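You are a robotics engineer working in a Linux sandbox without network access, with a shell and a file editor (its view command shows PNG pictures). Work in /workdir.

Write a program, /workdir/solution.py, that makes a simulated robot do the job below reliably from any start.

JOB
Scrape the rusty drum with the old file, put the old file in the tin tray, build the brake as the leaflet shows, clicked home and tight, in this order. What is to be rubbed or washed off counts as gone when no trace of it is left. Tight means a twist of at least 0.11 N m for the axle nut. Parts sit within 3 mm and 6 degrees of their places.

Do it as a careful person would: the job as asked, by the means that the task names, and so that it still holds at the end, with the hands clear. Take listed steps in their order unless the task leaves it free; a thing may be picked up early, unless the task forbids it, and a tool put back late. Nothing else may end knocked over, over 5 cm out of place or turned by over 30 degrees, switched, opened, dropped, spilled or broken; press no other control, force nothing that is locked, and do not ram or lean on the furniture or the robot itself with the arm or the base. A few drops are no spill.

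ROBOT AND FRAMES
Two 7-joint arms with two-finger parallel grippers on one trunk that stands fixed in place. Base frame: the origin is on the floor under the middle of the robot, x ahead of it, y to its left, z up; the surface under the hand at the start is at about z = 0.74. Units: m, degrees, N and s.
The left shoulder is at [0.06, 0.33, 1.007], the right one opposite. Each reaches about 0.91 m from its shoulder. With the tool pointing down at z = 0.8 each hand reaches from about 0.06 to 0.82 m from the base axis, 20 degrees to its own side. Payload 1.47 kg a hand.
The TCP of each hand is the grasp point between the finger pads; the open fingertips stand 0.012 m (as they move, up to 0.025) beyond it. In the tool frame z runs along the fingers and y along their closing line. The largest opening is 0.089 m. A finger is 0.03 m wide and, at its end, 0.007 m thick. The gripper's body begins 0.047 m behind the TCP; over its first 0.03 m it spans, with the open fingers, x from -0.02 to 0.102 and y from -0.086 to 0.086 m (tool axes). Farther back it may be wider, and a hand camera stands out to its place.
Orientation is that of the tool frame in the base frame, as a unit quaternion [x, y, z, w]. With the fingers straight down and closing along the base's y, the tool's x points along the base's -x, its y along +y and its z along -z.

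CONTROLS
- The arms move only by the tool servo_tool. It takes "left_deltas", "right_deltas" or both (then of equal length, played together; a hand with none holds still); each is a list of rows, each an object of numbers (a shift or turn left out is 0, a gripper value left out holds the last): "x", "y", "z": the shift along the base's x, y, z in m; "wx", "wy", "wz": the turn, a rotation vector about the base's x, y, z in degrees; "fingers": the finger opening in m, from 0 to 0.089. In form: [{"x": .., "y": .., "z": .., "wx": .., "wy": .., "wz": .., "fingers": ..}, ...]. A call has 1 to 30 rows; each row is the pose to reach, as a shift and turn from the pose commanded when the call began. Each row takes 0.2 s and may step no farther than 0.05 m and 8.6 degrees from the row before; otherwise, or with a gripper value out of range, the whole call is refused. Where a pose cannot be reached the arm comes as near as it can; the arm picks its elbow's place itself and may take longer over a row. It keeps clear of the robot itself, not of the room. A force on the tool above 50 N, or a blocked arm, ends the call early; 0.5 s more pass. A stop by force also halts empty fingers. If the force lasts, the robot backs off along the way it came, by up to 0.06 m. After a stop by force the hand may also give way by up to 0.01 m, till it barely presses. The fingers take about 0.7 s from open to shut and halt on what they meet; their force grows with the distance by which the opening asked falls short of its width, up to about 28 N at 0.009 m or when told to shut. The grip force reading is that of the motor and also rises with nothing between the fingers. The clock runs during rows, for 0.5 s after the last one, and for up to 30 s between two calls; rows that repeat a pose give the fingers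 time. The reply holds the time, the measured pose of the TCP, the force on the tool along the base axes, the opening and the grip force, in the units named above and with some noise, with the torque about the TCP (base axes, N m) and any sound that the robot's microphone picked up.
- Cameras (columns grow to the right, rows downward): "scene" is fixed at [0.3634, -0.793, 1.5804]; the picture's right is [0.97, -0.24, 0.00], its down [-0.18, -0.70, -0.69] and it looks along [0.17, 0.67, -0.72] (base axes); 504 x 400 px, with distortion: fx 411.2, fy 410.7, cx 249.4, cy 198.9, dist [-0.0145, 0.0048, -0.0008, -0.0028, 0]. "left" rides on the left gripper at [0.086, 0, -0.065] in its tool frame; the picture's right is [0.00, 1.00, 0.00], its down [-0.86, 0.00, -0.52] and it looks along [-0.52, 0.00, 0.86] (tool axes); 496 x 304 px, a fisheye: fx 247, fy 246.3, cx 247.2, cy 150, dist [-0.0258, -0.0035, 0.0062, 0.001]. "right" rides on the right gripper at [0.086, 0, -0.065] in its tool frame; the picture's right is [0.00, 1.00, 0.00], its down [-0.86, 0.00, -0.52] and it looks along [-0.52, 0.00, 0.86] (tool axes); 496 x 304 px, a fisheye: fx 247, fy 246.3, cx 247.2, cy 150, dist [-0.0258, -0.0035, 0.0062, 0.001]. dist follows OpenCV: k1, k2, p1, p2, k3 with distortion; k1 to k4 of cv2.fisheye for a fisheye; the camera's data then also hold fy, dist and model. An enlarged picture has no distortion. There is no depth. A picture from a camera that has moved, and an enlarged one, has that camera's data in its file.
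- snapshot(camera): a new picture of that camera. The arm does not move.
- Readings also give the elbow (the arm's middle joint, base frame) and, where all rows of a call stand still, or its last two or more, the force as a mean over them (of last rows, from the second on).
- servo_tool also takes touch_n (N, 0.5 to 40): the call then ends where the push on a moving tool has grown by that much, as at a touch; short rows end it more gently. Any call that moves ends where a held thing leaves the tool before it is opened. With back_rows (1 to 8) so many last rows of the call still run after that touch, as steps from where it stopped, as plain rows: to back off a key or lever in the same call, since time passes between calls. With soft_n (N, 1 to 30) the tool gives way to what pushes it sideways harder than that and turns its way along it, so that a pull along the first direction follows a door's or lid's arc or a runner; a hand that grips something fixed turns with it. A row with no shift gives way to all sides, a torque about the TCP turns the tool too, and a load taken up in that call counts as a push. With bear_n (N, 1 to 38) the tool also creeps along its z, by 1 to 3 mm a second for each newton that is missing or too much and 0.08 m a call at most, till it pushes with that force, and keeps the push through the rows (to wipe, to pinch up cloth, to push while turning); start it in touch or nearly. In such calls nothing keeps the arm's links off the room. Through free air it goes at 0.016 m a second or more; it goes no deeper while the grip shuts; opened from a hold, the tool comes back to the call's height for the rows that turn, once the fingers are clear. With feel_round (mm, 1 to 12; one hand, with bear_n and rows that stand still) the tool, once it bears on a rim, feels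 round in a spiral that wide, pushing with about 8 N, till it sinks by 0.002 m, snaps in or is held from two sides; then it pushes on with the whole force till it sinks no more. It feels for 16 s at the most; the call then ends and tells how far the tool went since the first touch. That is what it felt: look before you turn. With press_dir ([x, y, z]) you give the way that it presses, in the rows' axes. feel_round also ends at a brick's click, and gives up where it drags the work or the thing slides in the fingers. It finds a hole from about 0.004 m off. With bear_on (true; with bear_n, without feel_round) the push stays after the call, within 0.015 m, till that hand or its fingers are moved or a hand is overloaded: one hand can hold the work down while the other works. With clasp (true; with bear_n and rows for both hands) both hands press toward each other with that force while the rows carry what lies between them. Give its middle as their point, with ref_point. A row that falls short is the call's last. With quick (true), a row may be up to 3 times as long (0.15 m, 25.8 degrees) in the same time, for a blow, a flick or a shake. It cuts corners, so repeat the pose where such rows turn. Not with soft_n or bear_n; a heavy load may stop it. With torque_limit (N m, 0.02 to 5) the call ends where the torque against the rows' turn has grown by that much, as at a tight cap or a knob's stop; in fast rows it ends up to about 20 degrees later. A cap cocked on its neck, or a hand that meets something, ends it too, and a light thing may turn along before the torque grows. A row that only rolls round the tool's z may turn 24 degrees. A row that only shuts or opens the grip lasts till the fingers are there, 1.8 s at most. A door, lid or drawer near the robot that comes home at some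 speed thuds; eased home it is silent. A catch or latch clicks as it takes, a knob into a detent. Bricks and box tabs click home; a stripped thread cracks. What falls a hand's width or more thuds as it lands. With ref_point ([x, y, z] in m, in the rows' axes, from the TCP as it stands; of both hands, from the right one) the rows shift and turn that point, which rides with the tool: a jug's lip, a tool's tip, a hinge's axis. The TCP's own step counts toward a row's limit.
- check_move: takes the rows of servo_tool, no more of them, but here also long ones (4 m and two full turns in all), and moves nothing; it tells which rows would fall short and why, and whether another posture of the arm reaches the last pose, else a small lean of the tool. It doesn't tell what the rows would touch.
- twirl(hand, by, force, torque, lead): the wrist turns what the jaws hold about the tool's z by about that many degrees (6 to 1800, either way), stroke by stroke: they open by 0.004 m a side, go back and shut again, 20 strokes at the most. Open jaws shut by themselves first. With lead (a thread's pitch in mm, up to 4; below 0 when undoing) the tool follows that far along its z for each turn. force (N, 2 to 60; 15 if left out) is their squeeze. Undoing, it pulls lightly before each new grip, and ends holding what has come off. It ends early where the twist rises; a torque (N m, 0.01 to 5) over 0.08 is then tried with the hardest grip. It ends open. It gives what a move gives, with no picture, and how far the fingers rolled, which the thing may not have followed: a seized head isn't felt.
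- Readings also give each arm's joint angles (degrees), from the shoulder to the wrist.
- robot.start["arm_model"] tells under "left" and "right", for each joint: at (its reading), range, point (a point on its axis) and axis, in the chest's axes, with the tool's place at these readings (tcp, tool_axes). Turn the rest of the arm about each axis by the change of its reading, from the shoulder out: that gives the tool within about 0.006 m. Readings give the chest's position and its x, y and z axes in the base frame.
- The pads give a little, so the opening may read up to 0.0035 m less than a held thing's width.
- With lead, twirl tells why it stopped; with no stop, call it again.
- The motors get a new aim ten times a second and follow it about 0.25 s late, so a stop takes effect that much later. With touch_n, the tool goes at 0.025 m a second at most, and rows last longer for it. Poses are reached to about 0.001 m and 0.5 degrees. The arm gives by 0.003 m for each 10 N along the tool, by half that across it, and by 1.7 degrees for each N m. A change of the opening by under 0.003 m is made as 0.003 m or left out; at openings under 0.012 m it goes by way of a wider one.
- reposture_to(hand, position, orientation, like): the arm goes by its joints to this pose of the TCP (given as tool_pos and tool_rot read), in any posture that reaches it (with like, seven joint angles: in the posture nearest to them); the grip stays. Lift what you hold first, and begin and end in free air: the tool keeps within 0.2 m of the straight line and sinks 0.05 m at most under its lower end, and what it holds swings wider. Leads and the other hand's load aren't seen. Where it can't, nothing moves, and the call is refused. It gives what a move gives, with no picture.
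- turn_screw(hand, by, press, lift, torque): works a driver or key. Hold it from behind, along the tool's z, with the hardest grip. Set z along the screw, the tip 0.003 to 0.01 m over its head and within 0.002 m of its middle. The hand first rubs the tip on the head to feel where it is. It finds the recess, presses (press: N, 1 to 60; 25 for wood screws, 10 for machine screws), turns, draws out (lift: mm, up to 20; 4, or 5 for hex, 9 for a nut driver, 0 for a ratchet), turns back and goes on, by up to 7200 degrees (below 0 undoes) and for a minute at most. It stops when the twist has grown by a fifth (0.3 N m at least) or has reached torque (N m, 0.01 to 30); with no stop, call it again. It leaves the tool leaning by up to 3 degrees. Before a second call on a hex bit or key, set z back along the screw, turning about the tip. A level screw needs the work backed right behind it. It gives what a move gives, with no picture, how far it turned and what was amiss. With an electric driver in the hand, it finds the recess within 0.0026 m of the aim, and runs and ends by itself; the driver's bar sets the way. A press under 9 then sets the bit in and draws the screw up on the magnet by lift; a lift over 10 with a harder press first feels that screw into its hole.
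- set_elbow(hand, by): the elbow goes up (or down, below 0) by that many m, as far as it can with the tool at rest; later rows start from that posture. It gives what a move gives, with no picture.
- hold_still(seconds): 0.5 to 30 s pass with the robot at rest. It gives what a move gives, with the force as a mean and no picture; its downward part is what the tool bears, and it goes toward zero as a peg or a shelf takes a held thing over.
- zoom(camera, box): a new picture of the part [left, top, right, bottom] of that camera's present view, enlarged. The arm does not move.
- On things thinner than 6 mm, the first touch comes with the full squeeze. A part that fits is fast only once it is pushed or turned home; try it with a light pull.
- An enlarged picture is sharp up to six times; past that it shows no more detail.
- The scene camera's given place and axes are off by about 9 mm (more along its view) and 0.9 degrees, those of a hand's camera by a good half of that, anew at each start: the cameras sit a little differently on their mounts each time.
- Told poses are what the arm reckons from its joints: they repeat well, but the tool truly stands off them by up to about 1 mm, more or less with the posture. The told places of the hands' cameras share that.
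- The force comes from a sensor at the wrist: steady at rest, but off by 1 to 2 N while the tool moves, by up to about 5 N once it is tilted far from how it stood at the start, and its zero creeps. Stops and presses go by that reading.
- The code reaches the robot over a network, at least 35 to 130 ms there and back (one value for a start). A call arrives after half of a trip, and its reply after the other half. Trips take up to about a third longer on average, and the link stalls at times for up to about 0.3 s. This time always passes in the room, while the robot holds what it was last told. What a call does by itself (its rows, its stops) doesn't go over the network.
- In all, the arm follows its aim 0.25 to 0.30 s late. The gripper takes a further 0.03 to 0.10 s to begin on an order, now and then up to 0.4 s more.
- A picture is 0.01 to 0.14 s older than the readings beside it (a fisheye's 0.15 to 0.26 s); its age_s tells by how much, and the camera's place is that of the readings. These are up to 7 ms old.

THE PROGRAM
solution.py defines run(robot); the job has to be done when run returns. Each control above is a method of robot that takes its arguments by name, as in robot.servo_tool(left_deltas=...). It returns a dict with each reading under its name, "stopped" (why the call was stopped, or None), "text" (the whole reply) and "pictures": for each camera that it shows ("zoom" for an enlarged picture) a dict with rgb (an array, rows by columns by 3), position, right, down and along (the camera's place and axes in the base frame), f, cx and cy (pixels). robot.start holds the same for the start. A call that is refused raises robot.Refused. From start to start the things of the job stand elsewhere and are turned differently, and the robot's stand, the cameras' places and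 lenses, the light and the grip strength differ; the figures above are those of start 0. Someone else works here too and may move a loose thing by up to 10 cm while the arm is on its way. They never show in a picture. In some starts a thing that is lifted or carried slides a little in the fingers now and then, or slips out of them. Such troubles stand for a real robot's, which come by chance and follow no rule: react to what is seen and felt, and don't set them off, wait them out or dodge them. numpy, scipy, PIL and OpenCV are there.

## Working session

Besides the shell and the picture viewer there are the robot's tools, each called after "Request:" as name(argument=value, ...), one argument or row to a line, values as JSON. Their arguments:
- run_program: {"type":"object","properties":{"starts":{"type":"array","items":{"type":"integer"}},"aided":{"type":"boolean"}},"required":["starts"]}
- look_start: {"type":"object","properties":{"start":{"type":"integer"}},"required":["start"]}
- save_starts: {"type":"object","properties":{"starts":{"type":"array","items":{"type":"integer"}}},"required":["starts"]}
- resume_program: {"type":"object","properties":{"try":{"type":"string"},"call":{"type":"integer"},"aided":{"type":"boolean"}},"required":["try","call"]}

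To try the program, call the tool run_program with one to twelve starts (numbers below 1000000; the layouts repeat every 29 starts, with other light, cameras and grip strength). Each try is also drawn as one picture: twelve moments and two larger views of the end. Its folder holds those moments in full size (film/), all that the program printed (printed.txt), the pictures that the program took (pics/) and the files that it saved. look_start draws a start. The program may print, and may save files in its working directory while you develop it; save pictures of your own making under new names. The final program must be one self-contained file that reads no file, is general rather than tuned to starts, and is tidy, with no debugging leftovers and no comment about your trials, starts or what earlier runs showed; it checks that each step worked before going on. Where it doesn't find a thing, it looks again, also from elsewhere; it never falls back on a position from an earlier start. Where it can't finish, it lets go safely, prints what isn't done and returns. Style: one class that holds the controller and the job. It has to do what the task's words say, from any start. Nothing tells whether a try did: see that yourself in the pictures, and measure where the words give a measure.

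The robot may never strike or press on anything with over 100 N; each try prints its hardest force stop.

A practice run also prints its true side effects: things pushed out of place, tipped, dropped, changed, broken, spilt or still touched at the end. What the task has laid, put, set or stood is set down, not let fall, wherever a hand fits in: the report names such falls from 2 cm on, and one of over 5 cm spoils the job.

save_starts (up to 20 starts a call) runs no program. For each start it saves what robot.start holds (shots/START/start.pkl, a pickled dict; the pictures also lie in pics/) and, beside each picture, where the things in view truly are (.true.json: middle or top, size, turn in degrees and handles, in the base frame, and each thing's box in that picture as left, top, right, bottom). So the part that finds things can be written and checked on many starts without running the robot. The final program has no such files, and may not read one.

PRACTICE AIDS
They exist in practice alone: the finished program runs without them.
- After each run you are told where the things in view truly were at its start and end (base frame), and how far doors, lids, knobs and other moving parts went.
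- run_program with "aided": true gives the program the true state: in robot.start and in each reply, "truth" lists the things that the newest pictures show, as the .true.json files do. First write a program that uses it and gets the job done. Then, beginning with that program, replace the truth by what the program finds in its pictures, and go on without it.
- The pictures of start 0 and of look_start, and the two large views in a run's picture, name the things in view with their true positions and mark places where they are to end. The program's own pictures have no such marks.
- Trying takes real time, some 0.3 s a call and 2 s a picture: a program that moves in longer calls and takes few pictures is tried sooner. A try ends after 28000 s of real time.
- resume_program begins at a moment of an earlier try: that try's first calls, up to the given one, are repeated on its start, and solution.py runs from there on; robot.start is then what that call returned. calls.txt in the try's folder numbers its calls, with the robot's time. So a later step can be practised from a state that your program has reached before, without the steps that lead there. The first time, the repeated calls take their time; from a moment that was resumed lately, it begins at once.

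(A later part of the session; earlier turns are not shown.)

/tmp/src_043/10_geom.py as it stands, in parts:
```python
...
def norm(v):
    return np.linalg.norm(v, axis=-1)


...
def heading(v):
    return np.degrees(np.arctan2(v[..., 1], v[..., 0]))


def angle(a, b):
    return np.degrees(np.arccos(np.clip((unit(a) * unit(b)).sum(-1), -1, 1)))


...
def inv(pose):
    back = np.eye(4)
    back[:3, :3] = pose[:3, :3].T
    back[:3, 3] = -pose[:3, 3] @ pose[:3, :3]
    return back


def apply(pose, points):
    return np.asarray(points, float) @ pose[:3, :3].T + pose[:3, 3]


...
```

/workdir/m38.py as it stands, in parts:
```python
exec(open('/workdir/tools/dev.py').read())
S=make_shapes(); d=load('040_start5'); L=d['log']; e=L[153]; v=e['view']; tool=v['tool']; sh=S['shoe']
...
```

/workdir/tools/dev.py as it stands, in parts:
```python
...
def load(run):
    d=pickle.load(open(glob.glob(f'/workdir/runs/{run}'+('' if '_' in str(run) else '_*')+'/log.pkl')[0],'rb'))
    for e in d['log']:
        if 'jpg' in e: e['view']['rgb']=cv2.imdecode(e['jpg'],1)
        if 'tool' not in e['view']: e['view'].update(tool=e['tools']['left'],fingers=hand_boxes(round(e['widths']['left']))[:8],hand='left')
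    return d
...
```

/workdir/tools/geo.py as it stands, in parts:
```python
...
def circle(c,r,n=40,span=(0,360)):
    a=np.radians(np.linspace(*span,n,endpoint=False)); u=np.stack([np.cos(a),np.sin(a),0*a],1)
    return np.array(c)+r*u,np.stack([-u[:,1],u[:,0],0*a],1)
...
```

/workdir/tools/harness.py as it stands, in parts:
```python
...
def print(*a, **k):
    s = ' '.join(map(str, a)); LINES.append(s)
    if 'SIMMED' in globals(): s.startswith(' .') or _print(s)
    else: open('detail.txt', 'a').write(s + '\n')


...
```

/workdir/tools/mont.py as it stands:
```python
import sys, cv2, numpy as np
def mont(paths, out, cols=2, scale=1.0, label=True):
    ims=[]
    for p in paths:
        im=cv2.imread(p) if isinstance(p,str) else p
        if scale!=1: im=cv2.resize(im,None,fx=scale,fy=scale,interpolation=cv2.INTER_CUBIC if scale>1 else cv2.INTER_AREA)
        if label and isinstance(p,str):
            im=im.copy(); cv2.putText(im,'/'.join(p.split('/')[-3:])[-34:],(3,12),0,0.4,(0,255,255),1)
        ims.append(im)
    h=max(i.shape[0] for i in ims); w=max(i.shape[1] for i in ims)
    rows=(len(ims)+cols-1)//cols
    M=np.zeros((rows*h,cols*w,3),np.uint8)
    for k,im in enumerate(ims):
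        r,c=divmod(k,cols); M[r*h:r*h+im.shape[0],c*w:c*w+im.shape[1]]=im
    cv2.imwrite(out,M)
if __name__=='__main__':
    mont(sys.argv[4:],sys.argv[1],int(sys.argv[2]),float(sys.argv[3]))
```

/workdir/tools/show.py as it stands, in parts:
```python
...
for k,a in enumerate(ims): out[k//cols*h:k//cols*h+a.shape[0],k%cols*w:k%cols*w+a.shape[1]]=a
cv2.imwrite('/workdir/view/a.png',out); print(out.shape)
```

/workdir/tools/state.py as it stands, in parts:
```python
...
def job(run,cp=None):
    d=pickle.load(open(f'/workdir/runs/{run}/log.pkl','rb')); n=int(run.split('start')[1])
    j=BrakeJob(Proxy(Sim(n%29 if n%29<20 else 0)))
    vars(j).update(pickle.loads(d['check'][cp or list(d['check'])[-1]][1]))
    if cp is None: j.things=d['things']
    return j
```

```bash
cd /workdir; cat src/70_brake.py
```

```text
    # ------------------------------------------------------------ building the brake

    def ease(self, hand, tool, free, enough):
        """Works a round part down to this tool pose by twisting it to and fro, for as long as it sinks."""
        last = np.inf
        while enough < (short := (self.tool(hand) - tool)[2, 3]) < last - 1:
            start, last = placed(tool, self.tool(hand)[:3, 3]), short
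            twists = [turn(a * Z, apply(start, self.load[hand]["held"][:3, 3])) @ start for a in (4, -4) * 6 + (0,)]
            self.follow({hand: between(self.aim[hand], start) + twists}, bear_n=7, press_dir=[0, 0, -1])
            self.unload(hand, free)

    def approach(self, hand, goal, height):
        """Lowers the load toward its place till it touches; gives the tool's pose at the place and the force in free air."""
        thing = self.load[hand]
        off = (self.tool(hand) @ thing["held"] - goal)[:3, 3]
        if norm(off[:2]) > 3 or off[2] > height - 5:
            self.travel(hand, lifted(goal @ inv(thing["held"]), height + 8))
            self.check_load(hand)
            self.align(hand, lifted(goal @ inv(thing["held"]), height))
        self.rest()
        tool, free = goal @ inv(thing["held"]), self.force(hand)
        self.move(hand, lifted(tool, -3), touch_n=3)
        return tool, free

    def seat(self, hand, goal, height):
        """Brings the load down onto its place from this height, presses it and lets go; tells whether it went in."""
        thing, clicks = self.load[hand], self.clicks
        (tool, free), enough = self.approach(hand, goal, height), 3 if thing["kind"] in SNAPS else 1.8

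        def short():
            return (self.tool(hand) - tool)[2, 3]

        for radius in (0, 2, 3.5):
            if radius and short() > enough:
                self.press(hand, 10, 0.4, short() > 8, feel_round=radius)
            if thing["kind"] in ROUND:
                self.ease(hand, tool, free, enough)
            if not radius:
                self.press(hand, 6, upright=short() > 8)
        seated = short() < enough
        if seated and thing["kind"] in SNAPS:
            self.press(hand, 14)
        pressed = self.clicks
        self.unload(hand, free)
        if not seated and not self.move(hand, lifted(self.tool(hand), height + 10 - short()), 15, touch_n=10):
            return False
        self.let_go(hand)
        self.rise(hand, max(height, 30) + 10)
        if not seated:
            raise Surprise("the " + thing["kind"] + " is stuck on its way")
        thing.update(pose=goal, doubtful=False, snapped=thing["kind"] in SNAPS and clicks + 1 == pressed == self.clicks)
        return True

    def poke(self, thing, goal):
        """Pushes on a part with the fingertips, harder and harder; tells whether that made it snap."""
        top = apply(goal, self.shapes[thing["kind"]]["skin"])[:, 2].max()
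        hand, free, height = self.put_finger(thing, np.r_[goal[:2, 3], top + 1.4], 21)
        clicks = self.clicks
        for force in (8, 20, 30):
            if self.clicks == clicks:
                self.press(hand, force)
        if self.clicks == clicks:
            self.follow({hand: [shift(depth * self.sink(hand)) @ self.aim[hand] for depth in range(1, 7)]}, touch_n=10)
            self.rest()
        pressed = self.clicks
        self.unload(hand, free)
        self.rise(hand, height + 10)
        return clicks + 1 == pressed == self.clicks

    def retake(self, thing):
        """Shuts a hand on a part where it sits in the brake, without pushing it; gives the hand and the force in free air."""
        kind, points = thing["kind"], self.obstacles(thing)
        hand, _, grip, tools = min(((hand, *self.cheapest(kind, self.fittings(hand, kind, thing["pose"], points)))
                                    for hand in self.arm), key=lambda option: option[1])
        if grip is None:
            raise Trouble("the " + kind + " cannot be taken where it sits")
        free = self.take(hand, thing, grip, tools[0], 5)
        self.check_hold(hand)
        self.unload(hand, free)
        return hand, free

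    def tug(self, thing):
        """Pulls lightly at a part; gives the hand that it came away with, or None if it is fast."""
        hand, free = self.retake(thing)
        clicks = self.clicks
        for _ in range(10):
            self.follow({hand: [shift(-0.5 * self.sink(hand)) @ self.aim[hand]] * 3})
            if (free - self.force(hand))[2] > 3.5 and self.clicks == clicks:
                self.unload(hand, free)
                self.let_go(hand)
                self.rise(hand, 40)
                return None
        self.lift(hand)
        return hand

    def sits(self, thing, goal):
        """Whether a part, as last seen, lies at this goal."""
        middle, spins = self.shapes[thing["kind"]]["middle"], self.grasps(thing["kind"])["spins"]
        return norm(self.ball(thing)[0] - apply(goal, middle)) < 3.5 \
            and min(norm(twist(goal @ spin, thing["pose"])) for spin in spins) < 13

    def inspect(self, hand, thing):
        """Looks how a part lies that this hand has just let go."""
        pose, borne = self.glance(hand, thing, (1, 1, 1, 1, 1, 1))
        if borne is None or borne > 0.45:
            thing["pose"] = pose
        else:
            self.find_again(thing, 15, 0.55)

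    def put_in(self, hand, goal, height):
        """Seats the hand's load and looks how it lies there, unless it was heard to snap."""
        thing = self.load[hand]
        if not any(self.seat(hand, goal, height) for _ in range(2)):
            raise Surprise("the " + thing["kind"] + " does not go in")
        if not thing["snapped"]:
            self.inspect(hand, thing)
        return thing

    def mount_part(self, kind, place, height):
        """Brings a part to its place, unless one has dropped into it, and makes sure that it is home."""
        goal = self.plate @ place
        self.perches = [(kind, lifted(goal, above)) for above in range(0, height + 1, 22)]
        ready = [thing for thing in self.all(kind) if not thing.get("fixed") and not thing.get("doubtful") and self.sits(thing, goal)]
        thing = ready[0] if ready else self.put_in(*self.fetch(kind, goal), height)
        for _ in range(4):
            if not self.sits(thing, goal):
                break
            if kind not in SNAPS or thing.get("snapped") or self.poke(thing, goal) or not (hand := self.tug(thing)):
                return thing.update(pose=goal, fixed=True)
            self.put_in(hand, min(goal @ self.grasps(kind)["spins"], key=lambda pose: norm(twist(pose, thing["pose"]))), height)
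            if kind == "retainer" and not thing["snapped"]:
                thing.update(pose=thing["pose"] @ turn(180 * X), doubtful=True)
                thing = self.put_in(*self.fetch(kind, goal), height)
        thing["doubtful"] = True
        self.find_again(thing, 15, 0.55)
        raise Surprise("the " + kind + " is not home")

    def mount_nut(self, place, height):
        """Sets the nut on the thread, unless it is on it already, and turns it till it is tight."""
        (nut,), goal = self.all("nut"), self.plate @ place
        self.perches = [("nut", lifted(goal, above)) for above in (0, 14)]
        off = (nut["pose"] - goal)[:3, 3]
        if norm(off[:2]) < 2.5 and -4 < off[2] < 20 and angle(nut["pose"][:3, 2], Z) < 12:
            nut["pose"] = frame(Z, nut["pose"][:3, 0], nut["pose"][:3, 3])
            hand, _ = self.retake(nut)
        else:
            hand, spun = self.fetch("nut", goal)
            self.approach(hand, spun, height)
        self.press(hand, 5)
        self.load[hand], nut["pose"] = None, goal
        level, lowest, tight = self.tool(hand)[2, 3] - 2, goal[2, 3] - 3 + fingertip(19), False
        for _ in range(10):
            stopped = self.call("twirl", hand=hand, by=600, force=15, torque=TIGHT, lead=THREAD) or ""
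            self.aim[hand], level = self.tool(hand), min(level, self.tool(hand)[2, 3]) - 4 * (self.width(hand) < 25)
            tight = "torque" in stopped and self.width(hand) > 25
            self.fingers(hand, 31)
            if tight or self.tool(hand)[2, 3] < lowest - 2:
                break
            self.align(hand, frame(-Z, self.aim[hand][:3, 0], np.r_[goal[:2, 3], max(level, lowest)]))
        self.rise(hand, 40)
        self.inspect(hand, nut)
        if not tight or norm((nut["pose"] - goal)[:3, 3]) > 3.5:
            raise Surprise("the nut is not tight in its place")
        nut.update(pose=goal, fixed=True)

    def recover(self):
        """Empties the hands after a surprise, but for the file, and looks at everything anew."""
        self.rest(1)
        for hand, thing in self.load.items():
            self.aim[hand] = self.tool(hand)
            if thing is not None and not self.holds(hand):
                self.load[hand] = None
                self.forget(thing)
            if self.load[hand] is None:
                self.fingers(hand, opened(self.width(hand)))
            if self.above(self.aim[hand], self.bulk(hand)) < 120:
                self.rise(hand, 50)
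        for hand, thing in self.load.items():
            if thing is not None and (hand, thing["kind"]) != ("right", "file"):
                self.park(OTHER[hand])
                self.put_aside(hand)
        self.survey()

    def attempt(self, step, *arguments):
        """Does a step; when it goes wrong, looks at everything anew and tries again."""
        for tries in range(6):
            try:
                if tries:
                    self.recover()
                return step(*arguments)
            except (Trouble, self.robot.Refused) as trouble:
                print("Looking again:", trouble)
        raise Trouble("it went wrong too often")

    def do_job(self):
        """Does the steps in their order; where one cannot be done, lets go and tells what is left."""
        steps = [("finding the things", self.survey), ("scraping the drum", self.scrape_drum),
                 ("putting the file in the tray", self.stow_file), ("turning the drum over", self.turn_drum)]
        special = dict(drum=self.mount_drum, nut=self.mount_nut)
        steps += [("fitting the " + kind, special.get(kind, partial(self.mount_part, kind)), *more) for kind, *more in STEPS]
        try:
            self.find_plate()
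            while steps:
                self.attempt(*steps[0][1:])
                steps.pop(0)
            print("Done.")
        except (Trouble, self.robot.Refused) as trouble:
            print("Stopped, because", trouble)
            print("Not done:", ", ".join(step[0] for step in steps))
        for hand in sorted(self.arm, key=lambda hand: self.load[hand] is None):
            with suppress(Trouble, self.robot.Refused):
                if self.load[hand] is not None:
                    self.put_aside(hand)
            with suppress(Trouble, self.robot.Refused):
                self.park(hand)
```

```bash
cd /workdir; sed -n 1,215p src/50_robot.py
```

```text
class Trouble(Exception):
    """A step did not work."""


class Surprise(Trouble):
    """Things are not as they were thought to be."""


class BrakeJob:
    """Controller for both arms, and the job."""

    def __init__(self, robot):
        self.robot, self.state = robot, robot.start
        chest = frame(self.state["chest axes"][2], self.state["chest axes"][0],
                      1000 * np.array(self.state["chest position"]))
        self.arm = {hand: make_arm(robot.start["arm_model"][hand], chest) for hand in ("left", "right")}
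        self.lens = {hand: robot.start["pictures"][hand] for hand in self.arm}
        self.mount = dict.fromkeys(self.arm, MOUNT)
        self.load = dict.fromkeys(self.arm)
        self.shapes = make_shapes()
        self.grasps = cache(lambda kind: make_grasps(kind, self.shapes[kind]))
        self.bias = {hand: np.zeros(3) for hand in self.arm}
        self.aim = {hand: self.tool(hand) for hand in self.arm}
        self.things, self.plate, self.board, self.table = [], None, None, 740.0
        self.clicks, self.rusty, self.perches = 0, list(SECTORS), []

    # ------------------------------------------------------------ readings

    def tool(self, hand):
        pose = shift(1000 * np.array(self.state[hand + "_tool_pos"]) + self.bias[hand])
        pose[:3, :3] = Rotation.from_quat(self.state[hand + "_tool_rot"]).as_matrix()
        return pose

    def width(self, hand):
        return 1000 * self.state[hand + "_grip_width"]

    def force(self, hand):
        return np.array(self.state[hand + "_contact_force"])

    def joints(self, hand):
        return np.array(self.state[hand + "_joint angles"])

    def call(self, control, **arguments):
        """Runs a control that gives readings; tells why it stopped, if it did."""
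        self.state = getattr(self.robot, control)(**arguments)
        stopped, sounds = self.state["stopped"], self.state["text"].partition("heard:")[2].partition("\n")[0]
        self.clicks += "snap" in sounds or "click" in sounds
        if stopped and "left the tool" in stopped:
            raise Surprise("a thing slipped out of the fingers")
        return stopped

    def rest(self, seconds=0.5):
        self.call("hold_still", seconds=seconds)

    # ------------------------------------------------------------ moving

    def follow(self, paths, opening=None, **options):
        """Plays a list of poses for each hand in paths, going on from the poses last aimed at."""
        length = max(map(len, paths.values()))
        for first in range(0, length, 30):
            rows = {}
            for hand, path in paths.items():
                aim, rows[hand + "_deltas"] = self.aim[hand], []
                for pose in path[first:first + 30]:
                    row = dict(zip(("x", "y", "z", "wx", "wy", "wz"),
                                   np.r_[(pose - aim)[:3, 3] / 1000, twist(aim, pose)].tolist()))
                    rows[hand + "_deltas"].append(row if opening is None else dict(row, fingers=opening / 1000))
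                    self.aim[hand] = pose
            stopped = self.call("servo_tool", **rows, **options)
            if stopped or "bear_n" in options:
                self.aim.update({hand: self.tool(hand) for hand in paths})
            if stopped:
                return stopped
        return None

    def move(self, hand, goal, step=45, opening=None, **options):
        """Straight move of a free hand, measured from where it truly stands."""
        self.aim[hand] = self.tool(hand)
        return self.follow({hand: between(self.aim[hand], goal, step) + [goal]}, opening, **options)

    def align(self, hand, goal, step=30):
        """Straight move that is repeated till the hand stands exactly."""
        for _ in range(3):
            if self.move(hand, goal, step, **({"touch_n": 12} if step < 10 else {})):
                raise Surprise("the hand met something on its way")
            if norm((self.tool(hand) - goal)[:3, 3]) < 0.3 and norm(twist(self.tool(hand), goal)) < 0.3:
                return

    def rise(self, hand, height, step=20):
        return self.follow({hand: between(self.aim[hand], lifted(self.aim[hand], height), step)})

    def fingers(self, hand, opening):
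        return self.follow({hand: [self.aim[hand]]}, opening)

    def sink(self, hand):
        """The way to aim so as to push straight down: it leans toward the shoulder, since the arm gives away from it."""
        return unit(0.23 * unit((self.arm[hand]["shoulder"] - self.tool(hand)[:3, 3]) * [1, 1, 0]) - Z)

    def press(self, hand, force, seconds=1.6, upright=False, **options):
        """Pushes down with this force; what has far to sink is pushed upright."""
        return self.follow({hand: [self.aim[hand]] * round(seconds / 0.2)}, bear_n=force,
                           press_dir=(-Z if upright else self.sink(hand)).tolist(), **options)

    def unload(self, hand, free):
        """Gives way till the hand feels what it felt in free air."""
        for _ in range(3):
            if norm(push := self.force(hand) - free) < 2:
                return
            self.follow({hand: [shift(push * [0.12, 0.12, 0] - 0.33 * push[2] * self.sink(hand)) @ self.aim[hand]] * 3})

    def ground(self, points):
        """Height of the table, or of the parts board, under each point."""
        height = np.full(points.shape[:-1], self.table)
        if self.board is not None:
            height[(np.abs(apply(inv(self.board), points)[..., :2]) < BOARD[:2] / 2).all(-1)] += BOARD[2]
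        return height

    def obstacles(self, *but):
        """Surface points of all that is known to stand about."""
        for hand, thing in self.load.items():
            if thing is not None:
                thing["pose"] = self.tool(hand) @ thing["held"]
        return np.vstack([apply(thing["pose"], self.shapes[thing["kind"]]["skin"]) for thing in self.things
                          if not any(thing is other for other in but)])

    def surroundings(self, hand):
        """All that this hand and its load have to keep clear of."""
        other = OTHER[hand]
        return np.vstack([self.obstacles(self.load[hand]), apply(self.tool(other), hand_frame(round(self.width(other))))])

    def room(self, tool, boxes, points, limit=16, grace=0):
        """Free distance round boxes that ride with the tool."""
        corners = apply(tool, corners_of(boxes))
        points = points[points[:, 2] > corners[:, 2].min() - limit]
        return min((corners[:, 2] - self.ground(corners)).min() + grace,
                   box_distance(boxes, apply(inv(tool), points), limit))

    def above(self, tool, boxes):
        """Height of the boxes' lowest corner over the table."""
        return apply(tool, corners_of(boxes))[:, 2].min() - self.table

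    def burden(self, hand):
        """The hand's load as boxes."""
        thing = self.load[hand]
        if thing is None:
            return np.zeros((0, 2, 3))
        skin = apply(thing["held"], self.shapes[thing["kind"]]["skin"])
        slices = np.array_split(skin[np.argsort(skin[:, np.ptp(skin, axis=0).argmax()])], 6)
        return np.array([[piece.min(0), piece.max(0)] for piece in slices])

    def bulk(self, hand):
        """The hand and its load as boxes."""
        return np.concatenate([hand_boxes(round(self.width(hand))), self.burden(hand)])

    def easiest(self, hand, paths, costs, boxes, points, margin=1.2):
        """Those of the paths (rows of tool poses) that are free and in reach, as (cost, index), the easiest first."""
        arm, paths = self.arm[hand], np.array(paths)
        costs = costs + strain(arm, paths).max(1)
        costs[(np.abs(np.diff(wrist_turn(arm, paths))) > 150).any(1)] = np.inf
        for i in np.argsort(costs)[:np.isfinite(costs).sum()]:
            if all(self.room(tool, boxes, points, margin + 1) > margin for tool in paths[i]) \
                    and all(posture(arm, tool) is not None for tool in paths[i]):
                yield costs[i], i

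    def choose(self, what, *arguments):
        """Index of the easiest path."""
        for _, index in self.easiest(*arguments):
            return index
        raise Trouble("there is no way to " + what)

    def raised(self, hand, pose, level, free):
        """A pose at least this high, with a free way to the given one, and its joint angles."""
        rise, inward = max(level - pose[2, 3], 0), unit((self.arm[hand]["shoulder"] - pose[:3, 3]) * [1, 1, 0])
        back = pose[:3, 2] * [1, 1, 0] * rise / min(pose[2, 2], -0.5)
        for aside in (0 * X, 25 * inward, back, 50 * inward, 90 * inward, -50 * inward, -100 * inward)[:7 if rise else 1]:
            above = shift(aside + rise * Z) @ pose
            if (joints := posture(self.arm[hand], above, 6)) is not None and free(between(pose, above, 8)):
                return above, joints
        return None, None

    def swing(self, hand, pose, joints):
        """Goes by the joints to a pose, in about this posture."""
        stopped = self.call("reposture_to", hand=hand, position=((pose[:3, 3] - self.bias[hand]) / 1000).tolist(),
                            orientation=Rotation.from_matrix(pose[:3, :3]).as_quat().tolist(), like=joints.tolist())
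        self.aim[hand] = self.tool(hand)
        if stopped:
            raise Surprise("the hand was stopped on its way")

    def travel(self, hand, goal, detour=True):
        """Takes the hand to the goal: straight up, by its joints through free air, and straight down."""
        arm, start, boxes, points = self.arm[hand], self.tool(hand), self.bulk(hand), self.surroundings(hand)
        tight = min(self.room(pose, boxes, points) for pose in (start, goal))
        tight -= max(1, tight / 3)

        def free(poses):
            return all(self.room(pose, boxes, points) > tight for pose in poses)

        def airy(pose):
            return self.room(pose, boxes, points, MARGIN + 1) > MARGIN and self.above(pose, boxes) > HEADROOM - 5

        if norm(twist(start, goal)) < 12 and norm((goal - start)[:2, 3]) < 15 and free(between(start, goal, 8, 3)):
            return self.align(hand, goal, 45)
        for tight, level in grid(np.unique([tight, min(tight, 0.7)])[::-1], self.table + LEVELS):
            up, begin = (start, self.joints(hand)) if start[2, 3] >= level else self.raised(hand, start, level, free)
            down, end = self.raised(hand, goal, level, free)
            if up is None or down is None:
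                continue
            steps = np.linspace(begin, end, 3 + int(np.abs(end - begin) @ [4, 4, 2, 3, 2, 2, 1] / 6))
            if not all(airy(forward(arm, joints)[0]) for joints in steps):
                continue
            if up is not start and self.move(hand, up):
                raise Surprise("the hand was stopped as it rose")
            try:
```

```bash
cd /workdir; grep -v '^ \.\|posture off' runs/044_start1/detail.txt | cut -c1-200 | grep -v examine | head -50; ls runs/044_start1
```

```text
#173 t321 surveyed
== CHECKPOINT 0cylinder call 173 t321
   [54] glance cylinder [0.2 0.  0.1] [ 0.   0.  -0.2] q 0.76
#184 t352 picked cylinder lean 33 left [690.6 287.8 767.9] F [-0.5 -0.5  1.1] w 54.1
   [55] held cylinder [ 0.1  0.  -0.4] [-0.1 -0.8  0.1] q 0.8
   [56] held cylinder [-0.  -0.  -0.2] [-0.  -0.9  0.1] q 0.78
#204 t375 set down left [536.4 275.9 841.9] F [ 0.   2.1 -1.1] w 63.4
   [59] glance cylinder [0.1 0.4 0.2] [ 0.   0.  -0.6] q 0.84
#215 t401 picked cylinder lean 36 left [564.4 249.9 767. ] F [-1.6 -1.4  1.2] w 54.1
   [60] held cylinder [ 0.2  0.  -0.6] [ 0.  0. -0.] q 0.8
#234 t424 set down left [619.3 263.1 844.7] F [-0.3  0.1  0.7] w 63.4
   [63] glance cylinder [-0.   0.3  0. ] [ 0.  -0.  -0.1] q 0.82
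#244 t446 picked cylinder lean 0 left [582.3 250.3 767.8] F [-1.1  0.6  2.7] w 54.1
   #247 repos: stopped (left hand): the held thing left the tool
Looking again: a thing slipped out of the fingers
#295 t520 surveyed
Looking again: the cylinder cannot be reached
#344 t600 surveyed
Looking again: the cylinder cannot be reached
#392 t687 surveyed
Looking again: the cylinder cannot be reached
#440 t774 surveyed
Looking again: the cylinder cannot be reached
#488 t862 surveyed
Looking again: the cylinder cannot be reached
Traceback (most recent call last):
  File "solution.py", line 2430, in run
    try: main(j)
  File "solution.py", line 2463, in main
    if kind != 'spring': j.attempt(partial(j.mount_part, kind), *more)
  File "solution.py", line 2405, in attempt_
    checkpoint(j, '%d%s' % (len(CHECK), step.args[0] if isinstance(step, partial) else step.__name__)); return _attempt(j, step, *a)
  File "solution.py", line 2292, in attempt
    raise Trouble("it went wrong too often")
<run_path>.Trouble: it went wrong too often

calls.txt
detail.txt
film
film.png
log.pkl
pics
printed.txt
solution.py
```

View /workdir/runs/044_start1/film.png

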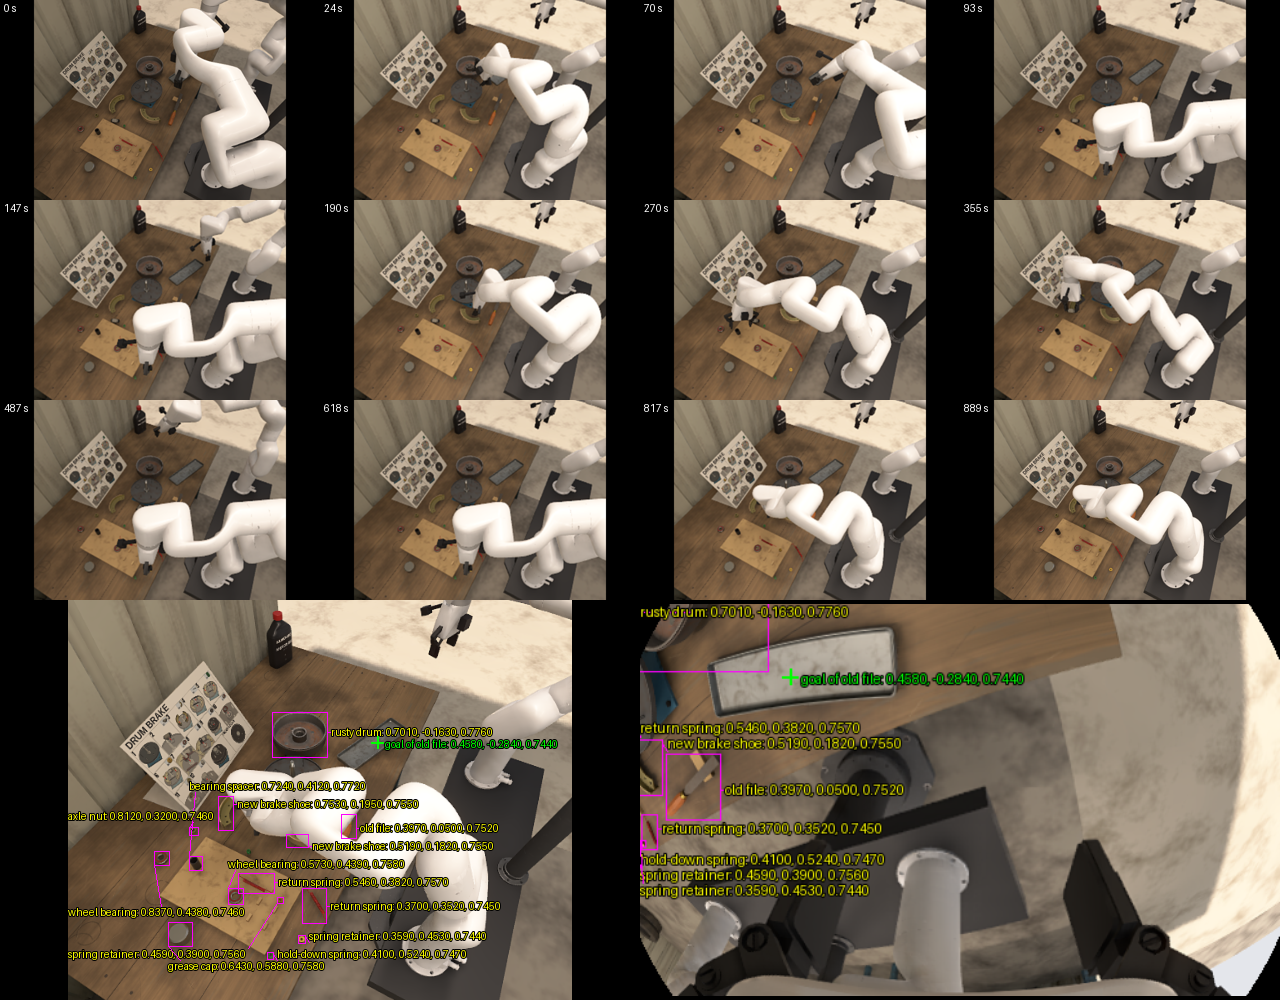

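```bash
cd /workdir; sed -n 215,331p src/50_robot.py; cat tools/state.py
```

```text
            try:
                for joints in halts(arm, begin, end)[:-1]:
                    self.swing(hand, forward(arm, joints)[0], joints)
                self.swing(hand, down, end)
            except self.robot.Refused:
                start = self.tool(hand)
                continue
            if level > goal[2, 3] and self.move(hand, goal, 30):
                raise Surprise("the hand was stopped as it came down")
            return None
        if not detour:
            raise Trouble("there is no free way for the " + hand + " hand")
        self.park(hand)
        return self.travel(hand, goal, False)

    def park(self, hand):
        side = np.sign(self.arm[hand]["shoulder"][1])
        home = placed(downward(20 * side), self.arm[hand]["shoulder"] + (280, 150 * side, 60))
        if norm((self.tool(hand) - home)[:3, 3]) > 20:
            self.travel(hand, home, False)

    # ------------------------------------------------------------ looking

    def picture(self, hand, centre, radius):
        """An enlarged view, from where the hand stands, of the ball with this centre and radius."""
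        self.rest()
        lens, tool = self.lens[hand], self.tool(hand)
        ray = apply(inv(tool @ self.mount[hand]), centre)
        middle = np.radians(angle(ray, Z)) * lens["f"] * unit(ray[:2]) + (lens["cx"], lens["cy"])
        half = np.clip(lens["f"] * np.arctan(radius / norm(ray)), 30, 140)
        middle = np.clip(middle, half, np.array(lens["rgb"].shape[1::-1]) - half)
        shot = self.robot.zoom(camera=hand, box=np.r_[middle - half, middle + half].tolist())["pictures"]["zoom"]
        return dict(rgb=shot["rgb"], pose=tool @ self.mount[hand], f=shot["f"], c=np.array([shot["cx"], shot["cy"]]),
                    tool=tool, fingers=hand_boxes(round(self.width(hand)))[:8], hand=hand)

    def viewpoints(self, hand, centre, distance, radius, count, apart, clear):
        """Hand poses from which the camera sees a place from sides that lie so many degrees apart.

        The line of sight to a small place stays this clear of higher things.
        """
        arm, points, boxes = self.arm[hand], self.surroundings(hand), self.bulk(hand)
        spot = MOUNT[:3, 3] + distance * turn(-np.clip(55 * radius / distance, 17, 30) * Y)[:3, 2]
        outward = heading(centre - arm["shoulder"])
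        tools = np.array([placed(downward(outward + yaw, pitch, roll), centre) @ shift(-spot) for yaw, pitch, roll
                          in grid(np.arange(-135, 136, 45), (-12, 2, 17, 32, 47, 60), (-22, 0, 22))])
        eyes = unit(tools[:, :3] @ MOUNT[:, 3] - centre)
        cost = 0.5 * strain(arm, tools) + (angle(eyes, Z) / (0.8 * apart)) ** 2
        if radius < 90:
            aside = points[(points[:, 2] > centre[2] + 25) & (norm(points - centre) < distance)] - centre
            gaps = np.array([norm(np.cross(aside, eye)).min(initial=18) for eye in eyes])
            cost += np.where(gaps < clear, np.inf, 2 * (18 - gaps))
        chosen, last = [], self.tool(hand)
        while len(chosen) < count:
            order = cost + np.array([norm(twist(last, tool)) for tool in tools]) / 250
            for i in np.argsort(order)[:np.isfinite(order).sum()]:
                if self.above(tools[i], boxes) > HEADROOM and self.room(tools[i], boxes, points, MARGIN + 4) > MARGIN + 3 \
                        and posture(arm, tools[i]) is not None:
                    break
                cost[i] = np.inf
            else:
                break
            chosen.append(last := tools[i])
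            alike = np.maximum(1 - angle(eyes, eyes[i]) / apart, 0)
            cost += np.where(alike > 0.7, np.inf, 12 * alike ** 2)
        return chosen

    def views(self, centre, radius, count=2, apart=48, hand=None):
        """Views of the ball with this centre and radius, by the given hand or else by the nearer one."""
        hand = hand or min(self.arm, key=lambda side: norm(self.arm[side]["shoulder"] - centre) + 60 * (side == "right"))
        self.park(OTHER[hand])
        if radius > 90 and self.load[hand] is None and self.width(hand) < WIDE - 3:
            self.fingers(hand, WIDE)
        found, distance = [], np.interp(radius, (70, 115, 250), (165, 250, 440))
        distance = max(distance, 2 * self.burden(hand)[..., 2].max(initial=0))
        for farther, clear in (1, 9), (1.3, 9), (1.7, 9), (1, 0), (1.3, 0), (1.6, 0), (2, 0):
            if len(tools := self.viewpoints(hand, centre, farther * distance, radius, count, apart, clear)) == count:
                break
        for tool in tools:
            self.travel(hand, tool)
            found.append(self.picture(hand, centre, radius))
        return found

    def screened(self, views, thing):
        """The views, each knowing which other things may hide this one."""
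        centre, radius = self.ball(thing)
        screens = [(self.shapes[other["kind"]], other["pose"]) for other in self.things
                   if other["kind"] != "board" and not any(other is one for one in (thing, *self.load.values()))
                   and norm(self.ball(other)[0] - centre) < self.ball(other)[1] + radius + 30]
        loads = {hand: self.burden(hand)[:0 if load is thing else None] for hand, load in self.load.items()}
        return [dict(view, screens=screens, fingers=np.concatenate([view["fingers"], loads[view["hand"]]])) for view in views]

    def ball(self, thing):
        """Centre and radius of a ball round the thing."""
        shape = self.shapes[thing["kind"]]
        return apply(thing["pose"], shape["middle"]), shape["size"]

    def glance(self, hand, thing, limits, axes=np.eye(4), span=3, swings=(0, 0, 0)):
        """One look at a thing from where the hand stands: its pose and support, which is None if too little shows.

        It is sought within the span, and within the swings about the axes;
        limits tell how far off it is likely to be along and about these axes.
        """
        shape, pose, (centre, radius) = self.shapes[thing["kind"]], thing["pose"], self.ball(thing)
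        (view,) = self.screened([self.picture(hand, centre, min(radius, 100) + 9 + span)], thing)
        shown = showing(shape, pose, view)
        if len(shown) < 20:
            return pose, None
        slack = max(1, span / 9)
        shifts = grid(*(spaced(-span, span, slack) if limit > 0.45 else [0] for limit in limits[:3])) @ axes[:3, :3].T
        spins = grid(*(np.unique(spaced(-swing, swing, 150 / radius)) for swing in swings)) @ axes[:3, :3].T
        start = search(shape, [turn(spin, axes[:3, 3]) @ pose for spin in spins], shifts, [view], slack, 1, shown)[0]
        axes = placed(axes, centre)
        step = settle(lambda s: [(view, carried(nudged(axes, s) @ inv(axes) @ pose, shown))],
                      np.r_[apply(inv(axes) @ start, shape["middle"]), twist(pose, start) @ axes[:3, :3]], limits,
                      (2, 1.3, 0.9, 0.6, 0.35, 0.2))
        pose = nudged(axes, step) @ inv(axes) @ pose
        return pose, support(view, carried(pose, shown)).mean()
"exec: job(run_start, checkpoint) gives a BrakeJob in the kinematic stand-in, in the state of that checkpoint"
import sys,re
src=open('/workdir/tools/sim.py').read()
exec(src[:src.index('import os; os.chdir')].replace('N=int(sys.argv[1]) if len(sys.argv)>1 else 0','N=0'))
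def job(run,cp=None):
    d=pickle.load(open(f'/workdir/runs/{run}/log.pkl','rb')); n=int(run.split('start')[1])
    j=BrakeJob(Proxy(Sim(n%29 if n%29<20 else 0)))
    vars(j).update(pickle.loads(d['check'][cp or list(d['check'])[-1]][1]))
    if cp is None: j.things=d['things']
    return j
```

```bash
cd /workdir; cat > m41.py <<'EOF'
exec(open('/workdir/tools/state.py').read())
np.set_printoptions(precision=1,suppress=True)
for run in ('044_start1','044_start6'):
    j=job(run)
    print(run,'plate',j.plate[:3,3],heading(j.plate[:3,0]))
    for t in j.things:
        if t['kind'] in ('cylinder','coil','shoe','block'):
            p=inv(j.plate)@t['pose']
            print(t['kind'],t['pose'][:3,3],'rel',apply(p,j.shapes[t['kind']]['middle']),'x',p[:3,0].round(2),'z',p[:3,2].round(2))
EOF
python3 m41.py; grep -n "plate\|block" src/20_shapes.py | cut -c1-200; sed -n '/def hand_boxes/,/^def /p' src/40_hand.py; grep -n "^STEPS" -A14 src/40_hand.py; grep -n "^TILES\|^BENCH\|^MARGIN\|^HEADROOM\|^LEVELS\|^STOCK\|^SNAPS\|^ROUND\|^LONG" src/*.py | cut -c1-220
```

```text
044_start1 plate [612.5  39.6 799.1] -0.07842599406015373
block [416.5 -19.1 739.1] rel [-196.  -59.  -55.] x [1. 0. 0.] z [0. 0. 1.]
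shoe [695.1 192.2 738.6] rel [150.4 155.3 -45.5] x [1. 0. 0.] z [-0.  0.  1.]
shoe [510.4 125.1 738.8] rel [-92.8 152.8 -45.3] x [0.1 1.  0. ] z [ 0. -0.  1.]
coil [620.4 301.6 745.9] rel [  7.5 262.  -53.2] x [-0.9  0.3  0. ] z [ 0. -0.  1.]
coil [409.7 523.5 745.9] rel [-203.5  483.5  -53.2] x [ 0.9  0.5 -0. ] z [ 0. -0.  1.]
cylinder [608.1 152.1 749.7] rel [ -7.  112.4 -49.6] x [ 0.1 -0.  -1. ] z [1.  0.  0.1]
044_start6 plate [513.1  40.2 799.7] 0.21162185822156887
block [317.4 -19.5 739.7] rel [-196.  -59.  -55.] x [ 1. -0.  0.] z [0. 0. 1.]
shoe [513.1  40.2 799.7] rel [  0.  -68.1  15. ] x [ 0. -1.  0.] z [0. 0. 1.]
shoe [513.1  40.2 799.7] rel [ 0.  68.1 15. ] x [0. 1. 0.] z [0. 0. 1.]
coil [406.2 133.1 747.2] rel [-106.6   93.2  -52.5] x [ 1.  -0.2  0. ] z [-0. -0.  1.]
cylinder [579.6  40.3 816. ] rel [66.5 -0.1 13.9] x [ 1. -0.  0.] z [-0. -0.  1.]
71:def block(low, high, step):
155:        cylinder=finished(rod(-18 * Y, 18 * Y, 11, 2), block((-10, -13, -16), (10, 13, -8.5), 2),
164:        plate=finished(lathe([(0, -4), (101.9, -4), (101.9, 7), (99.3, 7), (99.3, 0), (0, 0)], 9, creases=[1, 2, 3, 4]),
170:                       blind(block((53, -16, 0), (79, 16, 3.5), 3)), blind(block((-77, -77, -59), (77, 77, -40), 9))),
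172:                       *(blind(block((x - 4, y - 10, 12), (x + 4, y + 10, 22), 3))
174:        block=finished(block((-30, -15, 0), (30, 15, 10), 4)),
175:        leaflet=finished(moved(turn(30 * Y), block((0, -210, 0), (1, 210, 297), 12)),
176:                         blind(block((50, -210, 0), (210, 210, 80), 24))),
179:                      block((-5, -10, -2), (125, 10, 2), 5), blind(block((-21, -6, -2), (-5, 6, 2), 5))),
181:                      *(blind(block((x, y, 0), (x + 2 + 296 * long, y + 89 - 87 * long, 20), 6))
def hand_boxes(opening):
    """The hand as boxes (low and high corner, tool axes); all but the fingers have a margin."""
    half, tip = opening / 2, fingertip(opening)
    side = [(-15, half, tip - 12, 15, half + 7, tip),
            (-15, half, tip - 44, 15, half + 12.5, tip - 12),
            (-16, half, tip - 56, 16, half + 25, tip - 37),
            (-17, half, -95, 17, 52 + 0.8 * half, tip - 52)]
    middle = [(-22, -52, -80, 22, 52, -46.5), (-39, -54, -170, 39, 54, -68), (-62, -35, -150, 0, 35, -78),
              (68, -24, -102, 114, 24, -58), (0, -18, -150, 114, 18, -85), (-55, -55, -300, 55, 55, -150)]
    mirrored = [(x0, -y1, z0, x1, -y0, z1) for x0, y0, z0, x1, y1, z1 in side]
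    return np.array(side + mirrored + middle, float).reshape(-1, 2, 3)


def corners_of(boxes):
284:STEPS = [("cylinder", shift(66, 0, 16.3), 10),
285-         ("shoe", turn(90 * Z), 30), ("shoe", turn(-90 * Z), 30),
286-         ("spring", shift(40, 0, 21), 13), ("spring", shift(-40, 0, 21), 13),
287-         ("coil", shift(0, 69, 23.5), 25), ("coil", shift(0, -69, 23.5), 25),
288-         ("retainer", shift(0, 69, 35.3), 10), ("retainer", shift(0, -69, 35.3), 10),
289-         ("bearing", shift(0, 0, 18), 86), ("spacer", shift(0, 0, 44), 74),
290-         ("drum", shift(0, 0, 3)),
291-         ("bearing", shift(0, 0, 70.2), 34), ("nut", shift(0, 0, 82), 22), ("cap", shift(0, 0, 82), 34)]
292-
293-SNAPS = ("cylinder", "spring", "retainer", "cap")
294-
295-# The bench in the axes of the plate, which is bolted to it: its top, and the places that are looked over.
296-BENCH = np.array([(-284, -640), (400, 742)])
297-TILES = [(-130, 130), (-130, 450), (160, 470), (160, 200), (50, -280), (-170, -250)]
src/40_hand.py:154:LONG, ROUND = ("shoe", "spring", "file"), ("bearing", "spacer", "coil", "retainer", "cap")
src/40_hand.py:274:HEADROOM, MARGIN, LEVELS = 58, 26, np.array([0, 100, 140, 180, 215, 250, 290, 340, 390, 440])
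src/40_hand.py:280:STOCK = dict(file=(1, "odd"), shoe=(2, "odd"), spring=(2, "red"), bearing=(2, "odd"), cap=(1, "grey"),
src/40_hand.py:293:SNAPS = ("cylinder", "spring", "retainer", "cap")
src/40_hand.py:296:BENCH = np.array([(-284, -640), (400, 742)])
src/40_hand.py:297:TILES = [(-130, 130), (-130, 450), (160, 470), (160, 200), (50, -280), (-170, -250)]
```

```bash
cd /workdir; cat > m42.py <<'EOF'
exec(open('/workdir/tools/dev.py').read())
d=load('044_start6')
V=d['views'] if isinstance(d,dict) else d
P=np.array([525,125,747.])
import itertools
ims=[]
for i in range(160,176):
    v=V[i]
    q=apply(inv(v['pose']),P); uv=q[:2]/q[2]*v['f']+v['c']
    eye=v['pose'][:3,3]-P
    print(i,uv.round(),v['rgb'].shape,'elev',round(float(angle(eye,Z))),'az',round(float(heading(eye))),'dist',round(float(norm(eye))))
    h,w=v['rgb'].shape[:2]
    if 0<uv[0]<w and 0<uv[1]<h:
        r=int(110*v['f']/q[2])
        im=cv2.copyMakeBorder(v['rgb'],r,r,r,r,cv2.BORDER_CONSTANT)
        c=im[int(uv[1]):int(uv[1])+2*r,int(uv[0]):int(uv[0])+2*r]
        c=cv2.resize(c,(400,400),interpolation=cv2.INTER_CUBIC); cv2.circle(c,(200,200),30,(255,0,255),1); cv2.putText(c,str(i),(5,20),0,0.7,(255,255,0),2)
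        ims.append(c)
while len(ims)%3: ims.append(np.zeros_like(ims[0]))
cv2.imwrite('/workdir/view/a.png',np.vstack([np.hstack(ims[k:k+3]) for k in range(0,len(ims),3)])[...,::-1])
EOF
grep -n "def load" -A8 tools/dev.py; python3 m42.py
```

```text
19:def load(run):
20-    d=pickle.load(open(glob.glob(f'/workdir/runs/{run}'+('' if '_' in str(run) else '_*')+'/log.pkl')[0],'rb'))
21-    for e in d['log']:
22-        if 'jpg' in e: e['view']['rgb']=cv2.imdecode(e['jpg'],1)
23-        if 'tool' not in e['view']: e['view'].update(tool=e['tools']['left'],fingers=hand_boxes(round(e['widths']['left']))[:8],hand='left')
24-    return d
25-def ray(v,px): return v['pose'][:3,3], unit(v['pose'][:3,:3]@np.r_[(np.array(px,float)-v['c'])/v['f'],1])
26-def tri(*obs):
27-    A=np.zeros((3,3)); b=np.zeros(3); rs=[ray(v,p) for v,p in obs]Traceback (most recent call last):
  File "/workdir/m42.py", line 3, in <module>
    V=d['views'] if isinstance(d,dict) else d
      ~^^^^^^^^^
KeyError: 'views'
```

```bash
cd /workdir; sed -i "s/^V=.*/V=[e['view'] for e in d['log']]/" m42.py; python3 m42.py
```

```text
160 [334. 143.] (496, 496, 3) elev 11 az 120 dist 434
161 [256. 121.] (496, 496, 3) elev 28 az -157 dist 469
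162 [513.  32.] (496, 496, 3) elev 42 az 113 dist 591
163 [616. -12.] (496, 496, 3) elev 38 az 79 dist 486
164 [610. 204.] (496, 496, 3) elev 43 az 71 dist 600
165 [752. 290.] (496, 496, 3) elev 34 az 50 dist 479
166 [369. 366.] (496, 496, 3) elev 22 az 40 dist 471
167 [356. 326.] (496, 496, 3) elev 42 az 41 dist 542
168 [ 34. 433.] (496, 496, 3) elev 46 az -74 dist 612
169 [-161.  302.] (496, 496, 3) elev 29 az -86 dist 470
170 [-82. 216.] (496, 496, 3) elev 42 az -120 dist 582
171 [-98. 223.] (496, 496, 3) elev 47 az -89 dist 566
172 [182. 246.] (496, 496, 3) elev 5 az -117 dist 247
173 [298.  89.] (496, 496, 3) elev 29 az -73 dist 239
174 [192. 247.] (496, 496, 3) elev 5 az -116 dist 269
175 [328.  60.] (496, 496, 3) elev 26 az -73 dist 259
```

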